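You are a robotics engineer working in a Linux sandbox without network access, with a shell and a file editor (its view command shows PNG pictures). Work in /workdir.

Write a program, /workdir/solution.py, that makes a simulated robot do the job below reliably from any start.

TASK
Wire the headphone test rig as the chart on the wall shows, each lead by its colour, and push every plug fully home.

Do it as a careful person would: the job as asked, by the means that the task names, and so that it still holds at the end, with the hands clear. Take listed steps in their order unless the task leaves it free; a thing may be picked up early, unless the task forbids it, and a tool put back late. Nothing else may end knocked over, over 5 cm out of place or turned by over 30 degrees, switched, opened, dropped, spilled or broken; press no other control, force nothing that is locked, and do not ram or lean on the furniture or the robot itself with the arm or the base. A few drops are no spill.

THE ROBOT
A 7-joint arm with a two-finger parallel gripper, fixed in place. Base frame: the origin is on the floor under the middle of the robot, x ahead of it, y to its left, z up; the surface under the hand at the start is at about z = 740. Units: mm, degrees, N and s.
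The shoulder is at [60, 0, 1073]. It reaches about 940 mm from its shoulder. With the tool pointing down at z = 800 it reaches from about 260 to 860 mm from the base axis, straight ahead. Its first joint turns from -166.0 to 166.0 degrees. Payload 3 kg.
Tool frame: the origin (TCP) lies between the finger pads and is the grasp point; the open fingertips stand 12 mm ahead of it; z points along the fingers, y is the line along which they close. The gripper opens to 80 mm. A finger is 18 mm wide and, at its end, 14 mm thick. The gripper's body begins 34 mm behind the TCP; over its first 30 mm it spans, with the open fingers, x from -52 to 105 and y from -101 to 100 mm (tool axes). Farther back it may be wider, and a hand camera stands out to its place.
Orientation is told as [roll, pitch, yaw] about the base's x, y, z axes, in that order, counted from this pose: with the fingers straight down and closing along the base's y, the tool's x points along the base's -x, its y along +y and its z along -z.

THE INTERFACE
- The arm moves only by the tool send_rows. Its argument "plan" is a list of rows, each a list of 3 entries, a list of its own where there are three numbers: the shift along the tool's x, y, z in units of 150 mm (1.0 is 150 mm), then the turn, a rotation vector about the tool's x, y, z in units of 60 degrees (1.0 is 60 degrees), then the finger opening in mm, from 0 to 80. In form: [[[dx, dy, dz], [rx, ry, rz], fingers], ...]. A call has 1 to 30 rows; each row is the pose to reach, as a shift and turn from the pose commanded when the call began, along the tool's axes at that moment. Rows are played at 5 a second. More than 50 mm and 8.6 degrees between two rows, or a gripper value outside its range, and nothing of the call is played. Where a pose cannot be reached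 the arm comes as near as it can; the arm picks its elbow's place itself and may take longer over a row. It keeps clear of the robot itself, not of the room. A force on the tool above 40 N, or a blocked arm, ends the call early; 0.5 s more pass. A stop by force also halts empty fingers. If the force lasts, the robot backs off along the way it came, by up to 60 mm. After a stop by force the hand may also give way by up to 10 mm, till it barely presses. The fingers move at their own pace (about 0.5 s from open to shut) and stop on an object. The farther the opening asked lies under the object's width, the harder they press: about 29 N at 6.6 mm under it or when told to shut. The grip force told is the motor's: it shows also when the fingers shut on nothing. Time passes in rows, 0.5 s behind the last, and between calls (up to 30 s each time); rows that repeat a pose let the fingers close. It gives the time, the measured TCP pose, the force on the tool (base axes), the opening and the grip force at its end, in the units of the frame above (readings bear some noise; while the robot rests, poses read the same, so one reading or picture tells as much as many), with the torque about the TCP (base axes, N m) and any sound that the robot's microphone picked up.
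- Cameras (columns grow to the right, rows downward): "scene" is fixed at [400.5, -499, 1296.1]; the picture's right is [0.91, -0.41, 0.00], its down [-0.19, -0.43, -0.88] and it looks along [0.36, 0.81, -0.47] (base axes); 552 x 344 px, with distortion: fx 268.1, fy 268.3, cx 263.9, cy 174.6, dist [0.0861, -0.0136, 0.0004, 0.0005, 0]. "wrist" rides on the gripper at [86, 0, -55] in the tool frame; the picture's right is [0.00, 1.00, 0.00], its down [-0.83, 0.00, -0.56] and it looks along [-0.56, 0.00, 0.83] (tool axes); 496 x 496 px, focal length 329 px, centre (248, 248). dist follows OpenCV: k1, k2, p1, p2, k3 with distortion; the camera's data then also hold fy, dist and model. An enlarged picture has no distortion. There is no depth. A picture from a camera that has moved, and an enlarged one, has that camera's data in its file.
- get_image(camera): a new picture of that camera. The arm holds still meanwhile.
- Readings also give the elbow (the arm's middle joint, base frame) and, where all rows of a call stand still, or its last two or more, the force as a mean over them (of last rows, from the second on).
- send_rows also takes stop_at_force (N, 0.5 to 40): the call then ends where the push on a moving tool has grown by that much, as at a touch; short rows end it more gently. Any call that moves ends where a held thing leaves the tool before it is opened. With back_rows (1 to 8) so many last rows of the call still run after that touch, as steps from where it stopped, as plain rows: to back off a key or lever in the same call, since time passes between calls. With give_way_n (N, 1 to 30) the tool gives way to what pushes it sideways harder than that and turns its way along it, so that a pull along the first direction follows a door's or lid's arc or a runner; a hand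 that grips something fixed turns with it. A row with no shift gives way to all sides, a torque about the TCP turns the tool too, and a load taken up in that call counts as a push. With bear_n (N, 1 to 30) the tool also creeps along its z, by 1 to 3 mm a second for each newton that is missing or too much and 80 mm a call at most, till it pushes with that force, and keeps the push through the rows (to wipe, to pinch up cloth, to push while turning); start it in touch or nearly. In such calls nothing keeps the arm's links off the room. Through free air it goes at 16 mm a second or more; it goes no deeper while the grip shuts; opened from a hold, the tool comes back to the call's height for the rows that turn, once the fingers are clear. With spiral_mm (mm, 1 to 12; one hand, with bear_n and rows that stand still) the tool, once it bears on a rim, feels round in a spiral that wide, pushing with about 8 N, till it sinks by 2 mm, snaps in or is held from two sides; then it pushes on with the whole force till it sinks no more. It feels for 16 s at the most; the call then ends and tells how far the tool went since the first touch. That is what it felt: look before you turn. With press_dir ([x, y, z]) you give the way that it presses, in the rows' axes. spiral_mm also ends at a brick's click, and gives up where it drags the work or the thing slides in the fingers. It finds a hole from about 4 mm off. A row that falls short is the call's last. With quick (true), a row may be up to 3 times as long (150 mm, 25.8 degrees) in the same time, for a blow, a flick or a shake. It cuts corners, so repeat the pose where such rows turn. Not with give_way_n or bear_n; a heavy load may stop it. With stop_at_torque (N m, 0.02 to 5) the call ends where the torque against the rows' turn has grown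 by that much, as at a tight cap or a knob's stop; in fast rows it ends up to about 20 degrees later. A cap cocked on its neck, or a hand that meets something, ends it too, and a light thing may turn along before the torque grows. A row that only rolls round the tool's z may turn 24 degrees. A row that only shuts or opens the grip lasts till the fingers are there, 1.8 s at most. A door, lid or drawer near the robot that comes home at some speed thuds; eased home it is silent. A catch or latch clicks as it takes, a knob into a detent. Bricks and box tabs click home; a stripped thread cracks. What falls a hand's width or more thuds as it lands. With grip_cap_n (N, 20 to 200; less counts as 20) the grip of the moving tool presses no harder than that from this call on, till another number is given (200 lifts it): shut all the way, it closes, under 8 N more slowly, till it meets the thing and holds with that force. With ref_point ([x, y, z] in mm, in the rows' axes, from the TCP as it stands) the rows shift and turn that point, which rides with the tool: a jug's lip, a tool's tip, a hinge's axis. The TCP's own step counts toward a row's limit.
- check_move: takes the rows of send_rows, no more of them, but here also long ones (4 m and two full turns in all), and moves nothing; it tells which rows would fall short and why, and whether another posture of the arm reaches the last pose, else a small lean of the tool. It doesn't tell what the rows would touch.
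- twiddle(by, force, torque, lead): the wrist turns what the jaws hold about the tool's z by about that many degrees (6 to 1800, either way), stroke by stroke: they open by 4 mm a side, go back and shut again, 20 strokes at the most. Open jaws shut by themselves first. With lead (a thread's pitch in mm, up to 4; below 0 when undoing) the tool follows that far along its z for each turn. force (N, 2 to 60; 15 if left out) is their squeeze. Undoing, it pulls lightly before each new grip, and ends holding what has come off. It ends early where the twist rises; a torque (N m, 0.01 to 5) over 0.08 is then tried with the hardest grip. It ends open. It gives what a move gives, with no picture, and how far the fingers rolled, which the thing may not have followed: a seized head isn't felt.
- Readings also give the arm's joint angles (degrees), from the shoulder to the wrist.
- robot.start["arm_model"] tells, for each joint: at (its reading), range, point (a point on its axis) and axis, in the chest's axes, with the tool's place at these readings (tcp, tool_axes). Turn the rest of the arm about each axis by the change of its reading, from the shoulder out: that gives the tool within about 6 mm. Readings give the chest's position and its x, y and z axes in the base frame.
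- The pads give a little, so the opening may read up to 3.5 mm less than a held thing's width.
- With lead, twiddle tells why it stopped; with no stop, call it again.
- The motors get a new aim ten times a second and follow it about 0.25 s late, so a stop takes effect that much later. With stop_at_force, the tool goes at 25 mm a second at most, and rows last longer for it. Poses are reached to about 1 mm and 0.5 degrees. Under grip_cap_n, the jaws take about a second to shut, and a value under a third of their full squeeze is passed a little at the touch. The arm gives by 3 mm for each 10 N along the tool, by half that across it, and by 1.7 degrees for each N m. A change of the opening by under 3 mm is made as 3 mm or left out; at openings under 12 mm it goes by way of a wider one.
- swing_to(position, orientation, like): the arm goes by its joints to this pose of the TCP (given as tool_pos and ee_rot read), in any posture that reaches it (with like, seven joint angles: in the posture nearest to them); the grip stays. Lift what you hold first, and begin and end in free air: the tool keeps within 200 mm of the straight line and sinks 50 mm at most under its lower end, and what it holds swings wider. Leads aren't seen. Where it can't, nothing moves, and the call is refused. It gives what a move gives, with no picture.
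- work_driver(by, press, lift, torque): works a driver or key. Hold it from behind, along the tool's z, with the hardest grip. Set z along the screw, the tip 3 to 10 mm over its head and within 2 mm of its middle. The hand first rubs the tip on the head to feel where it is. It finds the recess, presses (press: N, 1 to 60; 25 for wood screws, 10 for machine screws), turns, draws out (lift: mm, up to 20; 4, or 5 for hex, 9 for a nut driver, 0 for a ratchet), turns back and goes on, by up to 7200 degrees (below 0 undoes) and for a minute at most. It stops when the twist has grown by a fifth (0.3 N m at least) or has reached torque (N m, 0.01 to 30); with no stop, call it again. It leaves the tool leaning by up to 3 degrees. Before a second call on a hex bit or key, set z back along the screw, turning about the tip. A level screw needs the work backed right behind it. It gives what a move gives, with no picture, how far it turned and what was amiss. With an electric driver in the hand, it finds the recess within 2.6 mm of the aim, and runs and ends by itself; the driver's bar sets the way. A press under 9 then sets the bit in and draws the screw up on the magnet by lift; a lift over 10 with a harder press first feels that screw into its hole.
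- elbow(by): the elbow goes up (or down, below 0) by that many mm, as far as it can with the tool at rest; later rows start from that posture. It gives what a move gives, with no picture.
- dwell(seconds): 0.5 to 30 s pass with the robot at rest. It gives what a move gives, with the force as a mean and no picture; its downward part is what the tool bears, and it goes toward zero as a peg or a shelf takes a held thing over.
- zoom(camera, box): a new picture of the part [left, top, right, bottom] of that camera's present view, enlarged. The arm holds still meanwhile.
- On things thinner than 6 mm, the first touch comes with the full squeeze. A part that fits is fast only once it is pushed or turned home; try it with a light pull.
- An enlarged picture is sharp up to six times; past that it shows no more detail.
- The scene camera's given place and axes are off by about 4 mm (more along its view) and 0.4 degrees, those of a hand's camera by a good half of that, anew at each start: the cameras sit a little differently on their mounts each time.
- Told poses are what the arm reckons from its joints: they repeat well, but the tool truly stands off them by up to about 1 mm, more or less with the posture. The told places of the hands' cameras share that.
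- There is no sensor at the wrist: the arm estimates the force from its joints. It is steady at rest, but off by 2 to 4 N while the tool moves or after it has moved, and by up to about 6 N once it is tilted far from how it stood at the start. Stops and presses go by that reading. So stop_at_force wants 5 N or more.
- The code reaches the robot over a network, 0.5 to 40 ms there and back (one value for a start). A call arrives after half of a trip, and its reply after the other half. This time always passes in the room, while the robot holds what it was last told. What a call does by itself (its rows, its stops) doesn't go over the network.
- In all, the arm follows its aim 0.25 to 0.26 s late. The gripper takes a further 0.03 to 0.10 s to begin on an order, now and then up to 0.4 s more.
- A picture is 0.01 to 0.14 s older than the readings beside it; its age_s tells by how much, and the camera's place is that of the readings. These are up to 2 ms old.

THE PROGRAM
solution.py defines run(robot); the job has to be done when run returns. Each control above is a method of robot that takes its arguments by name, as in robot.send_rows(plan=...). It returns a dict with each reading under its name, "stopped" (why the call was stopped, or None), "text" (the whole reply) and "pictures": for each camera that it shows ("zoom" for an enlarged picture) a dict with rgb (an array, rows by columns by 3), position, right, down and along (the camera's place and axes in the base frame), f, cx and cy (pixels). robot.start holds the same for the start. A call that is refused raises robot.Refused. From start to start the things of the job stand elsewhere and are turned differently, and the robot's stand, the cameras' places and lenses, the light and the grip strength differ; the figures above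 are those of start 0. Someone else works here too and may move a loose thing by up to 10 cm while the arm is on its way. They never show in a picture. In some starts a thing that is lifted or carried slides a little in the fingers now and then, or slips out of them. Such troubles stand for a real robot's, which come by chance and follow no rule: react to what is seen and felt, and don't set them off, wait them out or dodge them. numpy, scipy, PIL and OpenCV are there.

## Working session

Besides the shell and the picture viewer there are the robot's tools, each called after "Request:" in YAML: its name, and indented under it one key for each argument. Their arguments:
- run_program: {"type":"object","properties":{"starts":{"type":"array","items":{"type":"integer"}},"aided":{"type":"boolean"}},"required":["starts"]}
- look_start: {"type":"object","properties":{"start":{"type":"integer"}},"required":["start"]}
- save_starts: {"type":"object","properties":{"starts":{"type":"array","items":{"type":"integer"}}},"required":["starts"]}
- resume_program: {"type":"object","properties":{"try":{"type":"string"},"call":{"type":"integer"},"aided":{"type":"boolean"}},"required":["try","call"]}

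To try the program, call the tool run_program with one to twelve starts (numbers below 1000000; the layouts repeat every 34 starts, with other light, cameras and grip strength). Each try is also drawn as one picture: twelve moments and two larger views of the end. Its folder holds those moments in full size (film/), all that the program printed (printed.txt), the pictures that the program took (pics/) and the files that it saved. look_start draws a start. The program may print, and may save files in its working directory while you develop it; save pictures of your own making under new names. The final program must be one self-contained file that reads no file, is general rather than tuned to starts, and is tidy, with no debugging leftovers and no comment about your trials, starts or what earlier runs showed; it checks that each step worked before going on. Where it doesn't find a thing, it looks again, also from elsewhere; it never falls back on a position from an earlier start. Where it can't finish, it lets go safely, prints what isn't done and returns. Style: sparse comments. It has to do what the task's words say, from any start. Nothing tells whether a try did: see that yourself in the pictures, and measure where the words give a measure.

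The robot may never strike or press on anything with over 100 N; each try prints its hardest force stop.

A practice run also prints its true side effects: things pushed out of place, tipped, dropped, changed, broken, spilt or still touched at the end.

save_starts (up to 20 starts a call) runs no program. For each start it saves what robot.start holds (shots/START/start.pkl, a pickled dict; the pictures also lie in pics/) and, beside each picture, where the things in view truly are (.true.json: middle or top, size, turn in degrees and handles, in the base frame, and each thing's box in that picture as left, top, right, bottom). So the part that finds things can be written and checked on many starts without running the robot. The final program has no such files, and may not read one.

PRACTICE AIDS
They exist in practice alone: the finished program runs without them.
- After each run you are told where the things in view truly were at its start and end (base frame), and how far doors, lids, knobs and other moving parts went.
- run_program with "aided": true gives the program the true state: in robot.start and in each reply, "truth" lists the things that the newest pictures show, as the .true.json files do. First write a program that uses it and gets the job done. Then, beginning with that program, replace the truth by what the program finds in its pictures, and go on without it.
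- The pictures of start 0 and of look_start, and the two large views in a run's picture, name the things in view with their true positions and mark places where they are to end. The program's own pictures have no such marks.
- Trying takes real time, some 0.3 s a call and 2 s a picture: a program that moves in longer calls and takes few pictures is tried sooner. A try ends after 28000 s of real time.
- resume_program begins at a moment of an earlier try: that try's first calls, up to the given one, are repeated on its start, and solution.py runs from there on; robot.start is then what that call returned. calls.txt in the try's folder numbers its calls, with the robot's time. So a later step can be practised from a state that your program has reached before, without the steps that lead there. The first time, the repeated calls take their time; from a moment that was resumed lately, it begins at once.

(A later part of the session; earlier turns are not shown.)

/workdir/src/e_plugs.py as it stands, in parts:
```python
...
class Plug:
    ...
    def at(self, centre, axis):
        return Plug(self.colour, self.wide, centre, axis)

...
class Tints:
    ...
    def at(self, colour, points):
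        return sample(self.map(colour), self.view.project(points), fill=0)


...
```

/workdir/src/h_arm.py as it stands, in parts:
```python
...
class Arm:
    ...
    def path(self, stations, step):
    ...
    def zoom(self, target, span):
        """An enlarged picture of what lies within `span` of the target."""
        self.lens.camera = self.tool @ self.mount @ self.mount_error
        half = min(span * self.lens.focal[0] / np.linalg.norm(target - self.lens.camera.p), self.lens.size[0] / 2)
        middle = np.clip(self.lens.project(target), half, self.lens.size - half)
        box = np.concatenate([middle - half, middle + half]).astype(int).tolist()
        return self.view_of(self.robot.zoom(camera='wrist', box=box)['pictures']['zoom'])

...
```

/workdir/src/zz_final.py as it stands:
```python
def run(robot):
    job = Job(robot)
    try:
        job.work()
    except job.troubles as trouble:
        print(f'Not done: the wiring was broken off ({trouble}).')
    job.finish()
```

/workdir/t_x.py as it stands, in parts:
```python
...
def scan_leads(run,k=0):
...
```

View /workdir/view/m.png

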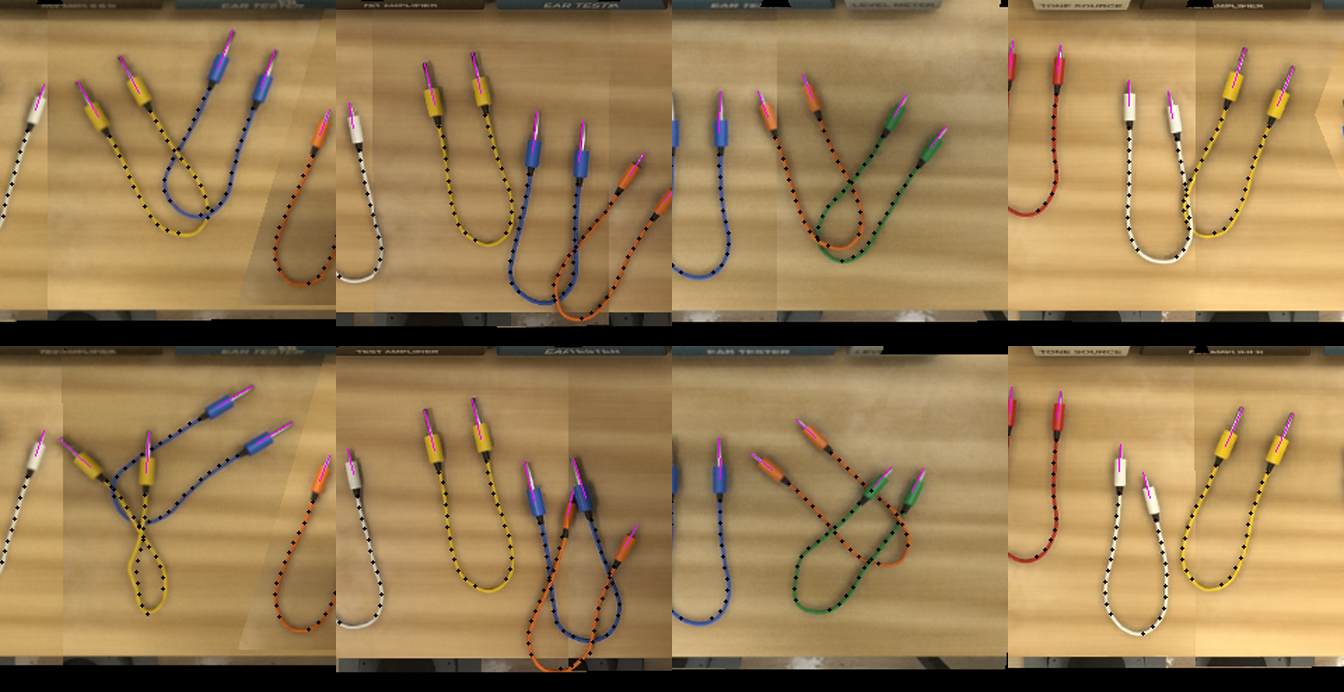

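```bash
cd /workdir && cat > t_x2.py <<'E'
from t_x import *
seen=set(); out=[]
def under(a,b,sights):
    points = np.concatenate([ndimage.zoom(tail, (4, 1), order=1) for tail in a.tails])
    points = points[cKDTree(b.points).query(points)[0] < 8]
    return max(np.sort(t.at(b.colour, points) - t.at(a.colour, points))[-2] for t in sights)
for run in [os.path.basename(r) for r in sorted(glob.glob('runs/01[2-8]_start*'))]:
    st=int(run.split('start')[1])%34
    if (st in seen and st not in(4,6,9,20)) or run.startswith('016') or run.startswith('013'): continue
    seen.add(st)
    sights,leads=scan_leads(run)
    for a,b in itertools.combinations(leads.values(),2):
        if cKDTree(b.points[:,:2]).query(a.points[:,:2])[0].min()<3.5:
            out.append(f'{st}:{a.colour[0]}{under(a,b,sights):.1f},{b.colour[0]}{under(b,a,sights):.1f}')
print(' '.join(out))
E
python3 t_x2.py
```

```text
Traceback (most recent call last):
  File "/workdir/t_x2.py", line 14, in <module>
    out.append(f'{st}:{a.colour[0]}{under(a,b,sights):.1f},{b.colour[0]}{under(b,a,sights):.1f}')
                                    ~~~~~^^^^^^^^^^^^
  File "/workdir/t_x2.py", line 6, in under
    return max(np.sort(t.at(b.colour, points) - t.at(a.colour, points))[-2] for t in sights)
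  File "/workdir/t_x2.py", line 6, in <genexpr>
    return max(np.sort(t.at(b.colour, points) - t.at(a.colour, points))[-2] for t in sights)
               ~~~~~~~~~~~~~~~~~~~~~~~~~~~~~~~~~~~~~~~~~~~~~~~~~~~~~~~~^^^^
IndexError: index -2 is out of bounds for axis 0 with size 0
```

```bash
cd /workdir && ls && wc -l src/*.py && cat build.sh && cat final.py && cat src/f_leads.py
```

```text
__pycache__
base.py
build.sh
dbg.py
ed.py
exp_head.py
final.py
lg.sh
m1.py
mkresume.py
ms.py
partner.npy
partner2.npy
pics
rigs.pkl
runs
sc.py
shots
sm.sh
solution.py
src
start0
t1.py
t2.py
t_b.py
t_chart0.py
t_col.py
t_g.py
t_inhand.py
t_j.py
t_pad.py
t_pad2.py
t_partner.py
t_partner2.py
t_plug.py
t_q.py
t_q2.py
t_reach.py
t_reach2.py
t_reach3.py
t_rig.py
t_tray.py
t_wb.py
t_x.py
t_x2.py
util.py
view
  152 src/a_geom.py
   35 src/b_rig.py
  140 src/c_calib.py
   32 src/d_chart.py
  168 src/e_plugs.py
  118 src/f_leads.py
  216 src/g_grasp.py
  178 src/h_arm.py
  507 src/i_job.py
   91 src/z_test.py
   19 src/zz_exp.py
   33 src/zz_fault.py
    7 src/zz_final.py
   25 src/zz_resume.py
 1721 total
#!/bin/bash
# build.sh [extra tails...] : debug build
cd /workdir; : > solution.py
for f in src/[a-y]_*.py src/z_test.py "$@"; do cat $f >> solution.py; printf '\n\n' >> solution.py; done
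python3 -m py_compile solution.py; python3 -m pyflakes solution.py 2>/dev/null; date
import glob,re,py_compile
parts=[]
for f in sorted(glob.glob('/workdir/src/[a-y]_*.py'))+['/workdir/src/zz_final.py']:
    L=[l for l in open(f).read().splitlines() if not re.match(r'\s*(trace\(|compare\(|show_)',l) and not l.endswith('# dbg')]
    parts.append('\n'.join(L).strip('\n'))
open('/workdir/solution.py','w').write('\n\n\n'.join(parts)+'\n'); py_compile.compile('/workdir/solution.py',doraise=True)
TRACE_STEP = 4
LOOP_REACH = 162


def trace_cable(sights, plug, length=CABLE_LENGTH // 2):
    """Follows the cable from the boot by a beam search."""
    bends = np.radians([0, -4, 4, -9, 9, -16, 16])
    paths = np.array([[[*plug.along(-BODY_HALF - BOOT)[:2], BENCH_Z + 3]]])
    angles, scores = np.radians([plug.yaw + 180]), np.zeros(1)
    for _ in range(length // TRACE_STEP):
        parent = np.repeat(np.arange(len(paths)), len(bends))
        bend = np.tile(bends, len(paths))
        angle = angles[parent] + bend
        way = np.column_stack([np.cos(angle), np.sin(angle), 0 * angle])
        ends = paths[parent, -1] + TRACE_STEP * way
        probes = ends + np.multiply.outer([-1.5, 0, 1.5], np.cross(UP, way))
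        score = scores[parent] + tint_in(sights, plug.colour, probes).mean(0) - 4 * bend ** 2
        keep = np.argsort(-score)[:250]
        paths, angles, scores = np.concatenate([paths[parent[keep]], ends[keep, None]], 1), angle[keep], score[keep]
    return paths[0]


def far_end(sights, plug):
    """Where the lead's other plug has to be, going by the cable."""
    path = trace_cable(sights, plug, CABLE_LENGTH)
    axis = unit(path[-1] - path[-3])
    return plug.at(path[-1] + (BOOT + BODY_HALF) * axis, axis)


def tint_in(sights, colour, points):
    return np.max([tints.at(colour, points) * tints.view.shows(points) for tints in sights], 0)


class Lead:
    """An unfinished lead: its loose plugs, the left one first, and the cable behind each. hidden is a plug only inferred."""

    def __init__(self, plugs, tails, hidden=None):
        self.colour, self.hidden = plugs[0].colour, hidden
        self.front = np.mean([plug.centre for plug in plugs], 0)
        self.bight = np.mean([tail[-1] for tail in tails], 0)
        left = np.cross(UP, self.front - self.bight + 20 * AHEAD)
        order = np.argsort([-tail[len(tail) // 3:].mean(0) @ left for tail in tails])
        self.plugs, self.tails = [plugs[k] for k in order], [tails[k] for k in order]
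        self.points = np.concatenate(self.tails + [plug.spine() for plug in plugs])

    def moved(self, frame):
        return Lead([plug.moved(frame) for plug in self.plugs], [frame(tail) for tail in self.tails])

    def lies_under(self, other, sights):
        points = np.concatenate([ndimage.zoom(tail, (4, 1), order=1) for tail in self.tails])
        points = points[cKDTree(other.points).query(points)[0] < 8]
        return any(((tints.at(self.colour, points) < 0.3) & (tints.at(other.colour, points) > 0.7)).sum() > 1 for tints in sights)


def loop_distance(points, loops):
    """How far the points keep from the bench areas under finished leads, given by their socket pairs."""
    distance = np.full(len(points), 500.0)
    for left, right in (SOCKET_Y[pair] for pair in loops):
        half = (left - right) / 2 + CABLE_RADIUS
        away = np.hypot(np.minimum(points[:, 0] + LOOP_REACH - half, 0), points[:, 1] - (left + right) / 2)
        distance = np.minimum(distance, away - half)
    return distance.min()


def spread(plug, sockets, end):
    """How far a plug lies to the side of the socket that its lead's other end goes to, counted toward its own socket."""
    return (plug.centre[1] - SOCKET_Y[sockets[end]]) * (1 if end else -1)


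def partner_after(plug, sockets, end):
    """Where a plug will lie once its lead's other end is seated: dragged along by a narrow bight, drawn in, splayed."""
    anchor = np.array([-40, SOCKET_Y[sockets[end]], plug.centre[2]])
    offset = plug.centre - anchor
    offset[0] += ramp(offset[0], -80, -145) * (22 + 110 * ramp(spread(plug, sockets, end), 95, 10))
    offset *= min(1, 222 / np.linalg.norm(offset))
    return plug.at(anchor + offset, unit(offset * [1, 0.9, 0] + 150 * AHEAD))


class Site:
    """What is round a lead: the loops of finished leads, and the point sets of what else lies on the bench."""

    def __init__(self, loops, others):
        self.loops = loops
        self.tree = cKDTree(np.concatenate([points[:, :2] for points in others] + [[[1e4, 0]]]))

    def nearest(self, points):
        return self.tree.query(points[:, :2])[0]

    def covered(self, plug):
        """From 0 to 1: how surely a loop hangs in the way of taking this plug."""
        return ramp(loop_distance(plug.footprint(), self.loops), 10, -4)

    def cost(self, plug):
        x, y, _ = plug.centre
        crowding = ramp(self.nearest(plug.spine()).min(), 26, 7)
        edges = 3 * ramp(x, -115, -50) + 8 * ramp(x, -240, -300) + 6 * ramp(y, -330, -390) + 6 * ramp(y, 350, 410)
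        return 8 * self.covered(plug) + ramp(loop_distance(plug.footprint(), self.loops), 35, 10) + 2.5 * crowding + edges


def sequence(lead, sockets, end):
    """The poses that the lead's plugs will be taken from, beginning with its left (0) or right (-1) one."""
    return [lead.plugs[end]] + [partner_after(plug, sockets, end) for plug in lead.plugs if plug is not lead.plugs[end]]


def wiring_cost(lead, sockets, end, site):
    plugs = sequence(lead, sockets, end)
    narrow = ramp(spread(plugs[-1], sockets, end), 90, 10)
    crosswise = ramp(abs(bearing(lead.front - lead.bight)), 60, 90)
    return sum(map(site.cost, plugs)) + (4 * narrow + 2 * crosswise) * (len(plugs) > 1)


def towing(lead, hitch, pull):
    """How the lead moves when its cable is drawn along at the hitch: like a trailer."""
    trailer = (hitch - lead.front) * [1, 1, 0]
    before = np.radians(wrap(bearing(trailer) - bearing(pull)))
    after = 2 * np.arctan(np.tan(before / 2) * np.exp(-np.linalg.norm(pull) / np.linalg.norm(trailer)))
    R = turn(UP * np.degrees(after - before))
    return Frame(R, hitch + pull - R @ hitch)
```

```bash
cd /workdir && cat src/i_job.py
```

```text
HOVER = 70
FLUSH = 2.3  # a plug that measures no farther from its panel is home
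ATTEMPTS = 20


class Setback(Exception):
    """A step didn't work and has to be begun again."""


class Job:
    def __init__(self, robot):
        self.robot = robot
        self.arm = Arm(robot)
        self.troubles = (Setback, Blocked, robot.Refused)
        self.wood = self.current = self.grasp = None
        self.wiring, self.kinds, self.seated, self.gaps = {}, {}, {}, {}
        self.sights, self.leads, self.last_seen, self.reasons = [], {}, {}, {}
        self.attempts, self.tows, self.misses, self.doubts, self.begun = (collections.Counter() for _ in range(5))
        self.awkward, self.touched, self.hitches = set(), set(), []

    def locate_rig(self):
        arm, pictures = self.arm, self.robot.start['pictures']
        views = [arm.view_of(pictures['wrist']), View(pictures['scene'])]
        score, rig = find_rig(views)
        trace('rig', score)
        azimuth = bearing(arm.tool.p)
        middle = bearing(views[1].camera([0, 0, 900]))
        for goal in middle + np.array([0, 35, 70, -35, -70]):
            if score > 0.38 and self.measure_rig(rig):
                return
            arm.set_rig(Frame())
            arc = np.linspace(azimuth, goal, 4)
            arm.go(*[pose(450 * heading(a) + UP * (BENCH_Z + 380), a, 5) for a in arc], rest=2)
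            views.append(arm.look())
            azimuth, (score, rig) = goal, find_rig(views[2:])
            trace('rig', score)
        raise Setback('the rig is not to be found')

    def measure_rig(self, rig):
        """Looks at the sockets from close by. Tells whether they were where the rough frame puts them."""
        arm, views = self.arm, []
        arm.set_rig(rig)
        for y in np.array([190, 0, -190]) * (1 if arm.tool.p[1] > 0 else -1):
            arm.go(arm.viewpoint([0, y, SOCKET_Z], 250, 45, off_axis=32), rest=2)
            if not views:
                arm.find_mount()
            views.append(arm.look())
        frame, error, seen = calibrate(views, Frame())
        trace('rig', len(seen), (rig @ frame).p.round(1), bearing((rig @ frame).R[:, 0]))
        if len(seen) < 10:
            return False
        arm.set_rig(rig @ Frame(frame.R, frame.p * [1, 1, 0]))
        arm.mount_error = error
        self.wood = wood_colour(views)
        return True

    def study_chart(self):
        arm = self.arm
        for y, distance, slant in (-20, 520, 62), (-20, 600, 70), (130, 520, 66), (-170, 520, 66), (0, 440, 75):
            arm.go(arm.viewpoint([WALL_X, y, BOX_TOP + 170], distance, slant, off_axis=42), rest=2)
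            if wiring := read_chart(arm.look(), self.wood):
                break
        else:
            raise Setback('the chart cannot be read')
        trace(wiring)
        self.wiring = wiring
        self.kinds = {colour: Plug(colour, sockets[0] in WIDE_SOCKETS) for colour, sockets in wiring.items()}
        self.last_seen = {colour: 1.3 * SOCKET_Y[sockets].mean() for colour, sockets in wiring.items()}

    def open_sockets(self, colour):
        return [socket for socket in self.wiring[colour] if socket not in self.seated]

    def unfinished(self):
        return [colour for colour in self.wiring if self.open_sockets(colour)]

    def site(self, colour, also_wired=()):
        loops = [pair for other, pair in self.wiring.items() if other in also_wired or not self.open_sockets(other)]
        return Site(loops, [lead.points for other, lead in self.leads.items() if other != colour])

    def anchor(self, colour):
        """Where the cable leaves the lead's seated plug, if it has one."""
        return next((plug.along(-BODY_HALF - BOOT) for plug in self.seated.values() if plug.colour == colour), None)

    def ghosts(self, view, colour):
        """Where on the bench the colour's seated plugs seem to lie in this view."""
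        return [plug.at(view.on_plane(view.project(plug.centre), 2, BENCH_Z + plug.radius), plug.axis)
                for plug in self.seated.values() if plug.colour == colour]

    def loose_plugs(self, tints, colour):
        """Gives (trust, plug) for each plug of the colour that lies on the bench in this view."""
        found = []
        for plug in find_plugs(tints, self.kinds[colour])[:5]:
            if all(np.linalg.norm(plug.centre - ghost.centre) > 12 for ghost in self.ghosts(tints.view, colour)):
                plug, quality, _ = fit_plug([tints], plug, [3, 3, 0.01, 10, 0.01], (3, 1.5))
                if quality > 0.42:
                    found.append((quality - np.linalg.norm((plug.centre - tints.view.camera.p)[:2]) / 600, plug))
        return found

    def sight_over(self, place):
        return min(self.sights, key=lambda tints: np.linalg.norm((tints.view.camera.p - place)[:2]))

    def lookouts(self, wanted, missing):
        """Yields (x, y, distance, slant): over where the leads were last seen, then elsewhere while any is missing."""
        ys, stops = sorted(self.last_seen[colour] for colour in wanted), []
        while ys:
            group = [y for y in ys if y < ys[0] + 230]
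            stops.append(np.clip((group[0] + group[-1]) / 2, -280, 300))
            ys = ys[len(group):]
        if abs(stops[0] - self.arm.tool.p[1]) > abs(stops[-1] - self.arm.tool.p[1]):
            stops.reverse()
        for y in stops:
            yield -140, y, 360 if len(wanted) > 1 else 310, 0
        for side, slant in (70, 25), (-70, 40):
            if missing():
                yield -90, np.clip(self.last_seen[missing()[0]] + side, -280, 300), 300, slant
        for x, y in (-200, -260), (-200, 0), (-200, 260), (-40, 260), (-40, 0), (-40, -260):
            if len(missing()) == len(wanted) or (x < -100 and missing() and not self.seated):
                yield x, y, 360, 0

    def scan(self, wanted):
        """Looks down on the bench for the wanted leads, and notes all leads seen."""
        self.sights, self.leads = [], {}
        found = {colour: [] for colour in self.unfinished()}

        def missing():
            return [colour for colour in wanted if len(found[colour]) < len(self.open_sockets(colour))]

        self.arm.unwind()
        for x, y, distance, slant in self.lookouts(wanted, missing):
            self.arm.go(self.arm.viewpoint([x, y, BENCH_Z], distance, slant), gap=80, rest=2)
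            self.sights.append(Tints(self.arm.look(), self.wood))
            for colour, known in found.items():
                ranked = sorted(known + self.loose_plugs(self.sights[-1], colour), key=lambda item: -item[0])
                known[:] = [(trust, plug) for k, (trust, plug) in enumerate(ranked)
                            if all(np.linalg.norm(plug.centre - other.centre) > 11 for _, other in ranked[:k])]
        for colour, known in found.items():
            plugs = [plug for _, plug in known[:len(self.open_sockets(colour))]]
            if plugs:
                hidden = far_end(self.sights, plugs[0]) if len(plugs) < len(self.open_sockets(colour)) else None
                plugs += [hidden] if hidden else []
                lead = self.leads[colour] = Lead(plugs, [trace_cable(self.sights, plug) for plug in plugs], hidden)
                self.last_seen[colour] = lead.points[:, 1].mean()
        trace('scan', len(self.sights), 'hidden', [colour for colour in wanted if colour in self.leads and self.leads[colour].hidden], 'missing', missing())
        show_scan(self)

    def tangled(self, lead):
        """Whether a loose lead has to be lifted right off the bench: it is linked with another, or its plugs lie together."""
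        if len(lead.plugs) == 1 or loop_distance(lead.points, self.site(lead.colour).loops) < 0:
            return False
        return cKDTree(lead.plugs[0].spine()).query(lead.plugs[1].spine())[0].min() < 26 or any(
            lead.lies_under(other, self.sights) and other.lies_under(lead, self.sights)
            for other in self.leads.values() if other is not lead)

    def rank_ends(self, lead):
        """The lead's left (0) and right (-1) end, the better one to begin with first."""
        sockets, site = self.open_sockets(lead.colour), self.site(lead.colour)
        return sorted((end for end in (0, -1) if lead.plugs[end] is not lead.hidden),
                      key=lambda end: wiring_cost(lead, sockets, end, site) + 1.5 * max(self.begun[sockets[end]] - 1, 0))

    def ready_ends(self, lead):
        """The lead's ends that can be begun with as it lies."""
        sockets, site, blocks = self.open_sockets(lead.colour), self.site(lead.colour), obstacles(self.seated)
        if lead.hidden or lead.colour in self.awkward:
            return []
        if len(sockets) == 1:
            plug, = lead.plugs
            free = loop_distance(plug.along(np.array([-BODY_HALF - BOOT, 0])), site.loops) > 0
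            return [0] if free and plan_grasp(self.arm, plug, blocks, sockets[0]) else []
        ends = []
        for end in self.rank_ends(lead):
            first, second = sequence(lead, sockets, end)
            plugs = [first, second.at(second.centre + 10 * AHEAD, second.axis)]
            if (max(map(site.covered, plugs + lead.plugs)) < 0.5 and wiring_cost(lead, sockets, end, site) < 10
                    and all(plan_grasp(self.arm, plug, blocks, sockets[end - k]) for k, plug in enumerate(plugs))):
                ends.append(end)
        return ends

    def next_lead(self, leads):
        """The lead to wire next: one that lies on top, and whose loop will cover few of the others."""
        ready = {lead: bool(self.ready_ends(lead)) for lead in leads}
        pairs = list(itertools.permutations(leads, 2))
        under = {(a, b): a.lies_under(b, self.sights) for a, b in pairs}
        covers = {}
        for a, b in pairs:
            site, sockets = Site([self.wiring[a.colour]], []), self.open_sockets(b.colour)
            end = min((0, -1), key=lambda end: wiring_cost(b, sockets, end, site))
            covers[a, b] = max(map(site.covered, sequence(b, sockets, end) + b.plugs))

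        def cost(order):
            tows = sum(max([covers[a, b] for a in order[:k]] + [not ready[b]]) for k, b in enumerate(order))
            tangles = sum(3 * under[pair] + 0.3 * covers[pair] for pair in itertools.combinations(order, 2))
            first = order[0]
            delay = 0.1 * (not ready[first]) + 1.5 * bool(first.hidden) + max(self.attempts[first.colour] - 3, 0)
            return tows + tangles + delay + abs(first.front[1] - self.arm.tool.p[1]) / 1e4

        order = min(itertools.permutations(leads), key=cost)  # dbg
        trace('order', [(lead.colour, int(ready[lead])) for lead in order], round(cost(order), 1), 'under', [(a.colour, b.colour) for a, b in pairs if under[a, b]])
        return min(itertools.permutations(leads), key=cost)[0]

    def step(self, todo):
        """Seats one plug, or lays one lead free for that."""
        wanted = [colour for colour in todo if len(self.open_sockets(colour)) == 1][:1] or todo
        self.current = wanted[0]
        self.scan(wanted)
        for colour in wanted:
            if colour not in self.leads or self.leads[colour].hidden:
                for socket in self.touched & set(self.open_sockets(colour)):
                    if self.inspect(colour, socket) is not None:
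                        self.current = colour
                        return self.secure(colour, socket, False)
                    self.touched.remove(socket)
        leads = [self.leads[colour] for colour in wanted if colour in self.leads]
        if not leads:
            return self.unplug(self.current, 'no loose plug is to be seen')
        lead = self.next_lead(leads)
        colour = lead.colour
        for other in leads:
            in_the_way = loop_distance(other.bight[None], [self.wiring[colour]]) < 35
            if other is not lead and in_the_way and self.tows[other.colour] < 2 and self.tow(other, [colour]):
                return
        self.current = colour
        ends, awkward, half_done = self.ready_ends(lead), colour in self.awkward, len(lead.plugs) == 1
        self.awkward.discard(colour)
        may_tow = self.tows[colour] < 2 if half_done else self.tows[colour] < 3 or awkward
        if not ends and may_tow and self.tow(lead):
            return
        if awkward and half_done:
            return self.unplug(colour, 'the second plug cannot be got at')
        self.wire(lead, (ends or self.rank_ends(lead))[0])

    def wire(self, lead, end):
        colour, sockets = lead.colour, self.open_sockets(lead.colour)
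        plugs, socket = sequence(lead, sockets, end), sockets[end]
        trace('==', colour, socket, [(p.centre[:2].round(), round(p.yaw)) for p in plugs], self.ready_ends(lead), round(wiring_cost(lead, sockets, end, self.site(colour)), 1))
        self.begun[socket] += 1
        held = self.pick(plugs[0], socket)
        self.secure(colour, socket, self.insert(held, socket))
        self.last_seen[colour], self.tows[colour] = plugs[-1].centre[1], 0

    def unplug(self, colour, why):
        """Begins a lead anew: its seated plug is drawn out and laid down, so that all of it can be towed."""
        for socket in set(self.wiring[colour]) & set(self.seated):
            self.take(self.choose_grasp(self.seated.pop(socket)))
            self.tows[colour] = 0
            self.begun[socket] += 2
        self.attempts[colour] += 1
        raise Setback(why)

    def tow(self, lead, also_wired=()):
        """Takes the lead by its cable and draws it to where its plugs can be gripped. Tells whether there was a way."""
        arm, colour = self.arm, lead.colour
        later = Site([self.wiring[other] for other in self.unfinished() if other != colour], [])
        plan = plan_tow(arm, lead, self.open_sockets(colour), self.anchor(colour), self.site(colour, also_wired), later,
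                        obstacles(self.seated), self.hitches)
        if plan is None:
            return False
        start, goal = plan
        trace('FETCH', colour, start.p[:2].round(), goal.p[:2].round(), round(bearing(-start.R[:, 0])), round(bearing(-goal.R[:, 0])))
        self.current = colour
        self.tows[colour] += 1
        self.hitches.append(start.p)
        arm.go(arm.eased(start.shifted(UP * HOVER)), gap=CABLE_OPENING, rest=2)
        tints = Tints(arm.look(), self.wood)
        shifts = np.arange(-7, 7.1, 0.5)
        strips = start(plane_grid(np.arange(-6, 7, 2), shifts, [FINGER_TIP - 3]))
        profile = ndimage.gaussian_filter1d(tints.at(colour, strips).mean(0), 2)
        if profile.max() < 0.4:
            raise Setback('the cable is not where it was seen')
        start = start.shifted(start.R[:, 1] * shifts[profile.argmax()])
        arm.go(start.shifted(UP * 15), step=20)
        arm.descend(start.shifted(UP * 0.7))
        trace('down', shifts[profile.argmax()], (arm.tool.p - start.p).round(1), arm.force.round(1))
        if not 1 < arm.grip(0) < 2 * CABLE_RADIUS + 1:
            trace('gripped', arm.reading['finger_gap'])
            raise Setback('the fingers did not close on the cable alone')
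        way = [start.shifted(UP * 35), goal.shifted(UP * 35)]
        if self.tangled(lead):
            trace('NOTE airborne')
            span = (np.mean([plug.tip for plug in lead.moved(goal @ start.inverse()).plugs], 0) - goal.p) * [1, 1, 0]
            hang = UP * np.linalg.norm(span)
            way[1:1] = start.shifted(1.15 * hang), goal.shifted(span + hang), goal.shifted(0.3 * span + 0.7 * hang)
        arm.feel(*map(arm.eased, arm.path(way, 40)), step=10)
        arm.feel(arm.aim.at_height(goal.p[2] + 10))
        self.hitches.pop()
        trace('towed', arm.reading['finger_gap'], (arm.tool.p - goal.p).round())
        arm.grip(CABLE_OPENING)
        self.last_seen[colour] = lead.moved(goal @ start.inverse()).points[:, 1].mean()
        arm.rise()
        return True

    def examine(self, plug, socket):
        """Looks at a loose plug from two places close by. Gives the plug as measured, and the two sights."""
        arm = self.arm
        hover = self.choose_grasp(plug, socket).tool.shifted(UP * (HOVER + 12))
        sides = [hover.shifted(side * 50 * heading(plug.yaw + 90) + UP * 5) for side in (-1, 1)]
        sights = []
        for tool in min(sides, key=lambda tool: tool.p[0] / 200 + pose_cost(arm, tool, 25, obstacles(self.seated))), hover:
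            arm.go(tool, gap=2 * plug.radius + 10, rest=2)
            sights.append(Tints(arm.zoom(plug.centre, 50), self.wood))
        plug, quality, _ = fit_plug(sights, plug, [3, 3, 3, 8, 8])
        compare('stereo', plug)
        if quality < 0.5:
            self.misses[plug.colour] += 1
            if self.misses[plug.colour] > 1:
                self.awkward.add(plug.colour)
            raise Setback('the plug is not where it was seen')
        if plug.centre[2] < BENCH_Z + plug.radius + 2.5 and abs(plug.axis[2]) < 0.05:
            flat = plug.at([*plug.centre[:2], BENCH_Z + plug.radius], heading(plug.yaw))
            plug = fit_plug(sights[1:], flat, [2, 2, 0.01, 5, 0.01], (2, 1.2))[0]
        return plug, sights

    def choose_grasp(self, plug, socket=None, clutter=None):
        grasp = plan_grasp(self.arm, plug, obstacles(self.seated), socket, clutter)
        if grasp is None:
            self.awkward.add(plug.colour)
            raise Setback('the hand has no room at the plug')
        trace('grasp' if clutter else 'rough', grasp.note)
        return grasp

    def take(self, grasp):
        """Goes down on the plug and grips it. Gives the plug in the tool frame."""
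        arm = self.arm
        arm.go(grasp.tool.shifted(UP * HOVER), grasp.tool.shifted(UP * 18), gap=grasp.opening, step=20)
        arm.descend(grasp.tool)
        trace('down', (arm.tool.p - grasp.tool.p).round(1), arm.force.round(1))
        if arm.tool.p[2] - grasp.tool.p[2] > FINGER_TIP + 1 - grasp.depth:
            self.awkward.add(grasp.held.colour)
            raise Setback('the fingers do not get down beside the plug')
        excess = arm.grip(0) - 2 * grasp.held.radius
        trace('gripped', arm.reading['finger_gap'], (arm.tool.p - grasp.tool.p).round(1), arm.force.round(1))
        if not -3.5 < excess < 1:
            if arm.holding or arm.tool.p[2] > grasp.tool.p[2] + 2:
                self.awkward.add(grasp.held.colour)
            raise Setback('the fingers did not close on the plug alone')
        self.grasp = grasp
        held = grasp.held.moved(arm.tool.inverse() @ grasp.tool)
        return held.at(held.centre * [1, 0, 1], unit(held.axis * [1, 0, 1]))

    def pick(self, plug, socket):
        """Lifts a loose plug. Gives it in the tool frame."""
        arm = self.arm
        compare('overhead', plug)
        plug, sights = self.examine(plug, socket)
        clutter = Clutter(sights + [self.sight_over(plug.centre)], plug.centre, 50)
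        clutter.leave_out(plug)
        high = (self.doubts[socket] < 2 and cable_beside(sights[-1], plug)
                and plan_grasp(arm, plug, obstacles(self.seated), None, clutter, 2 * CABLE_RADIUS + 0.6))
        grasp = high or self.choose_grasp(plug, socket, clutter)
        trace('NOTE high', high.note) if high else None  # dbg
        if grasp.crowding > (7 if high else 4) and self.begun[socket] < 3:
            self.awkward.add(plug.colour)
            raise Setback('other leads are in the way of the fingers')
        show_grasp(clutter, grasp, plug)
        held = self.take(grasp)
        shallow = high or arm.tool.p[2] - grasp.tool.p[2] > max(DEEPEST - grasp.depth, 1.5)
        way = [arm.tool.shifted(UP * 1.5)]
        if clutter.over_pin(plug) or loop_distance(plug.tip[None], self.site(plug.colour).loops) < 10:
            way.append(way[0].shifted(-(plug.pin + 10) * heading(plug.yaw)))
            trace('NOTE slide back', clutter.over_pin(plug))
        if not arm.feel(*way, way[-1].shifted(UP * HOVER), step=10):
            self.awkward.add(plug.colour)
            raise Setback('the lead is caught or has slipped')
        if shallow:
            self.doubt(socket, 'the plug sits at the very tips of the fingers')
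        return held

    def check_grip(self, held, socket, roll):
        """Gives the plug in the tool frame as it is seen between the fingers."""
        arm = self.arm
        trace('carried', arm.reading['finger_gap'], arm.force.round(1), arm.reading['joint angles'])
        if arm.reading['finger_gap'] < held.radius:
            raise Setback('the plug slipped out of the fingers')
        tints = Tints(arm.zoom(arm.tool(held.along(BODY_HALF / 2)), 35), self.wood)
        compare('carried', held.moved(arm.tool))
        plug, quality, ends = fit_plug([tints], held.moved(arm.tool), [2.5, 1, 1.2, 1, 3])
        compare('carried fit', plug)
        trace('  ends', ends)
        seen = plug.moved(arm.tool.inverse())
        last = placing(seen, held.seated(socket).tip, roll)
        feasible = np.isfinite(pose_cost(arm, last, 2 * held.radius, obstacles(self.seated)))
        if quality > 0.35 and ends > 0.3 and feasible and np.linalg.norm(seen.tip - held.tip) < 7:
            return seen
        self.doubt(socket, 'the plug has slid in the fingers')
        return held

    def doubt(self, socket, why):
        """Has the plug laid down and taken anew, unless that has been tried enough."""
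        self.doubts[socket] += 1
        if self.doubts[socket] % 4:
            raise Setback(why)

    def insert(self, held, socket):
        """Carries the plug to its socket, threads the pin in, pushes and lets go. Tells whether it snapped in."""
        arm, mouth = self.arm, socket_place(socket)
        roll = plan_seat(arm, self.grasp.held, socket, obstacles(self.seated))[1]
        before = placing(held, mouth - 18 * AHEAD, roll)
        arm.go(arm.aim.shifted(AHEAD * min(-60 - arm.aim.p[0], 0)), before.shifted(UP * 30), before, step=20, rest=2)
        arm.sounds = ''
        for width, lift in (3, 0.3), (5, 2), (5, -2):
            seen = self.check_grip(held, socket, roll)
            arm.go(placing(seen, mouth + UP * lift - AHEAD, roll), step=4)
            self.touched.add(socket)
            arm.bear(AHEAD, 20, width)
            trace('spiral', (arm.tool(seen.along(BODY_HALF)) - mouth).round(1), arm.force.round(1), arm.sounds, arm.reading['stopped'])
            if arm.tool(seen.tip)[0] > 5 or not arm.holding:
                return self.push(seen)
            arm.go(arm.aim.shifted(-10 * AHEAD), before, step=4, rest=2)
        raise Setback('the pin did not find the socket')

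    def push(self, held, gap=0.0):
        """A last firm push on the held plug, which is then let go. Tells whether it snapped in."""
        arm = self.arm
        if arm.holding:
            firm = arm.aim.shifted((gap + 6.5) * AHEAD)
            arm.play(arm.path([firm], 2.5) + [firm] * 2)
            trace('push', arm.tool(held.along(BODY_HALF)).round(1), arm.force.round(1), arm.sounds)
            arm.play(arm.path([arm.aim.shifted(AHEAD * (arm.tool.p[0] - arm.aim.p[0]))], 4))
        arm.grip(2 * held.radius + 10)
        arm.aim, self.grasp = arm.tool, None
        arm.go(arm.aim.shifted(UP * 50), step=20)
        return 'snap' in arm.sounds

    def inspect(self, colour, socket):
        """How far from home the plug in this socket is; None if none is seen there."""
        arm, home = self.arm, self.kinds[colour].seated(socket)
        for side in 0, 30, -30:
            poses = [Frame(turn(-LEFT * lean), home.centre) @ pose([4, side, 70]) for lean in range(8, 33, 4)]
            arm.go(max(poses, key=lambda tool: min(arm.spare_reach(tool), 12)), step=25, rest=2)
            tints = Tints(arm.zoom(home.along(-10), 42), self.wood)
            centres = home.along(-np.arange(0.0, home.pin))
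            body, tail = plug_scores(tints, home, centres, home.axis)
            plug, quality, _ = fit_plug([tints], home.at(centres[(body + tail).argmax()], AHEAD), [3, 1, 0.01, 1, 0.01])
            compare('seated', plug)
            if quality > 0.3 and tail.max() > 0.4:
                trace('RESULT', colour, socket, round(home.centre[0] - plug.centre[0], 1), round(quality, 2), body.max().round(2), tail.max().round(2), (body + tail).argmax(), arm.sounds)
                return home.centre[0] - plug.centre[0]
        trace('RESULT', colour, socket, 'not seen')
        return None

    def secure(self, colour, socket, snapped):
        """Makes sure that the plug is fully home, gripping it anew and pushing again where that is in doubt."""
        arm, home = self.arm, self.kinds[colour].seated(socket)
        for attempt in range(3):
            gap = self.inspect(colour, socket)
            flush, gap = gap is not None and gap < FLUSH, max(gap or 0, 0)
            if (flush and snapped) or (attempt and (flush or snapped)):
                self.seated[socket], self.gaps[socket] = home, gap
                return arm.rise()
            held = self.take(self.choose_grasp(home.at(home.along(-gap), AHEAD)))
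            arm.sounds = ''
            if attempt < 2:
                snapped = self.push(held, gap) or snapped
        raise Setback('the plug does not go home')

    def let_go(self):
        """Lays down what is held and lifts the hand clear."""
        arm, grasp, self.grasp = self.arm, self.grasp, None
        if grasp and arm.holding:
            colour = grasp.held.colour
            lead = self.leads.get(colour)
            legs = [np.concatenate([plug.spine(), tail[:12]]) for plug, tail in zip(lead.plugs, lead.tails)
                    if np.linalg.norm(plug.centre - grasp.held.moved(grasp.tool).centre) > 10] if lead else []
            rest = plan_rest(arm, grasp, self.anchor(colour), Site([], legs), self.site(colour), obstacles(self.seated))
            trace('NOTE put down', grasp.tool.p.round(), rest.p.round())
            drawn = arm.aim.shifted(AHEAD * min(-70 - arm.aim.p[0], 0))
            above = rest.shifted(UP * HOVER)
            arm.feel(drawn, drawn.at_height(above.p[2]), above, force=25, step=10)
            arm.feel(arm.aim.at_height(rest.p[2]))
        arm.grip(max(arm.gap, arm.reading['finger_gap'] + 8, 22) if arm.gap < 60 else 80)
        arm.rise()

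    def guarded(self, action, *args):
        try:
            action(*args)
        except self.troubles as trouble:
            trace('SETBACK', self.current, trouble)
            self.reasons[self.current] = trouble
            self.let_go()

    def review(self, socket):
        """Looks at a seated plug once more, and sees to it if it isn't home."""
        colour = self.current = self.seated[socket].colour
        gap = self.inspect(colour, socket)
        if gap is None or gap > self.gaps[socket] + 1:
            del self.seated[socket]
            self.secure(colour, socket, False)

    def work(self):
        self.locate_rig()
        self.study_chart()
        for _ in range(3):
            while todo := [colour for colour in self.unfinished() if self.attempts[colour] < ATTEMPTS]:
                self.guarded(self.step, todo)
                self.attempts[self.current] += 1
            sockets = sorted(self.seated)
            for socket in sockets:
                self.guarded(self.review, socket)
            if len(self.seated) == len(sockets):
                break

    def finish(self):
        arm = self.arm
        self.let_go()
        if self.wiring:
            arm.play(arm.path([arm.aim.shifted(UP * 60), arm.viewpoint([-140, 0, BENCH_Z], 360, 0)], 30))
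        for colour in self.unfinished():
            print(f'Not done: the {colour} lead is not fully plugged in ({self.reasons.get(colour, "it lies badly")}).')
```

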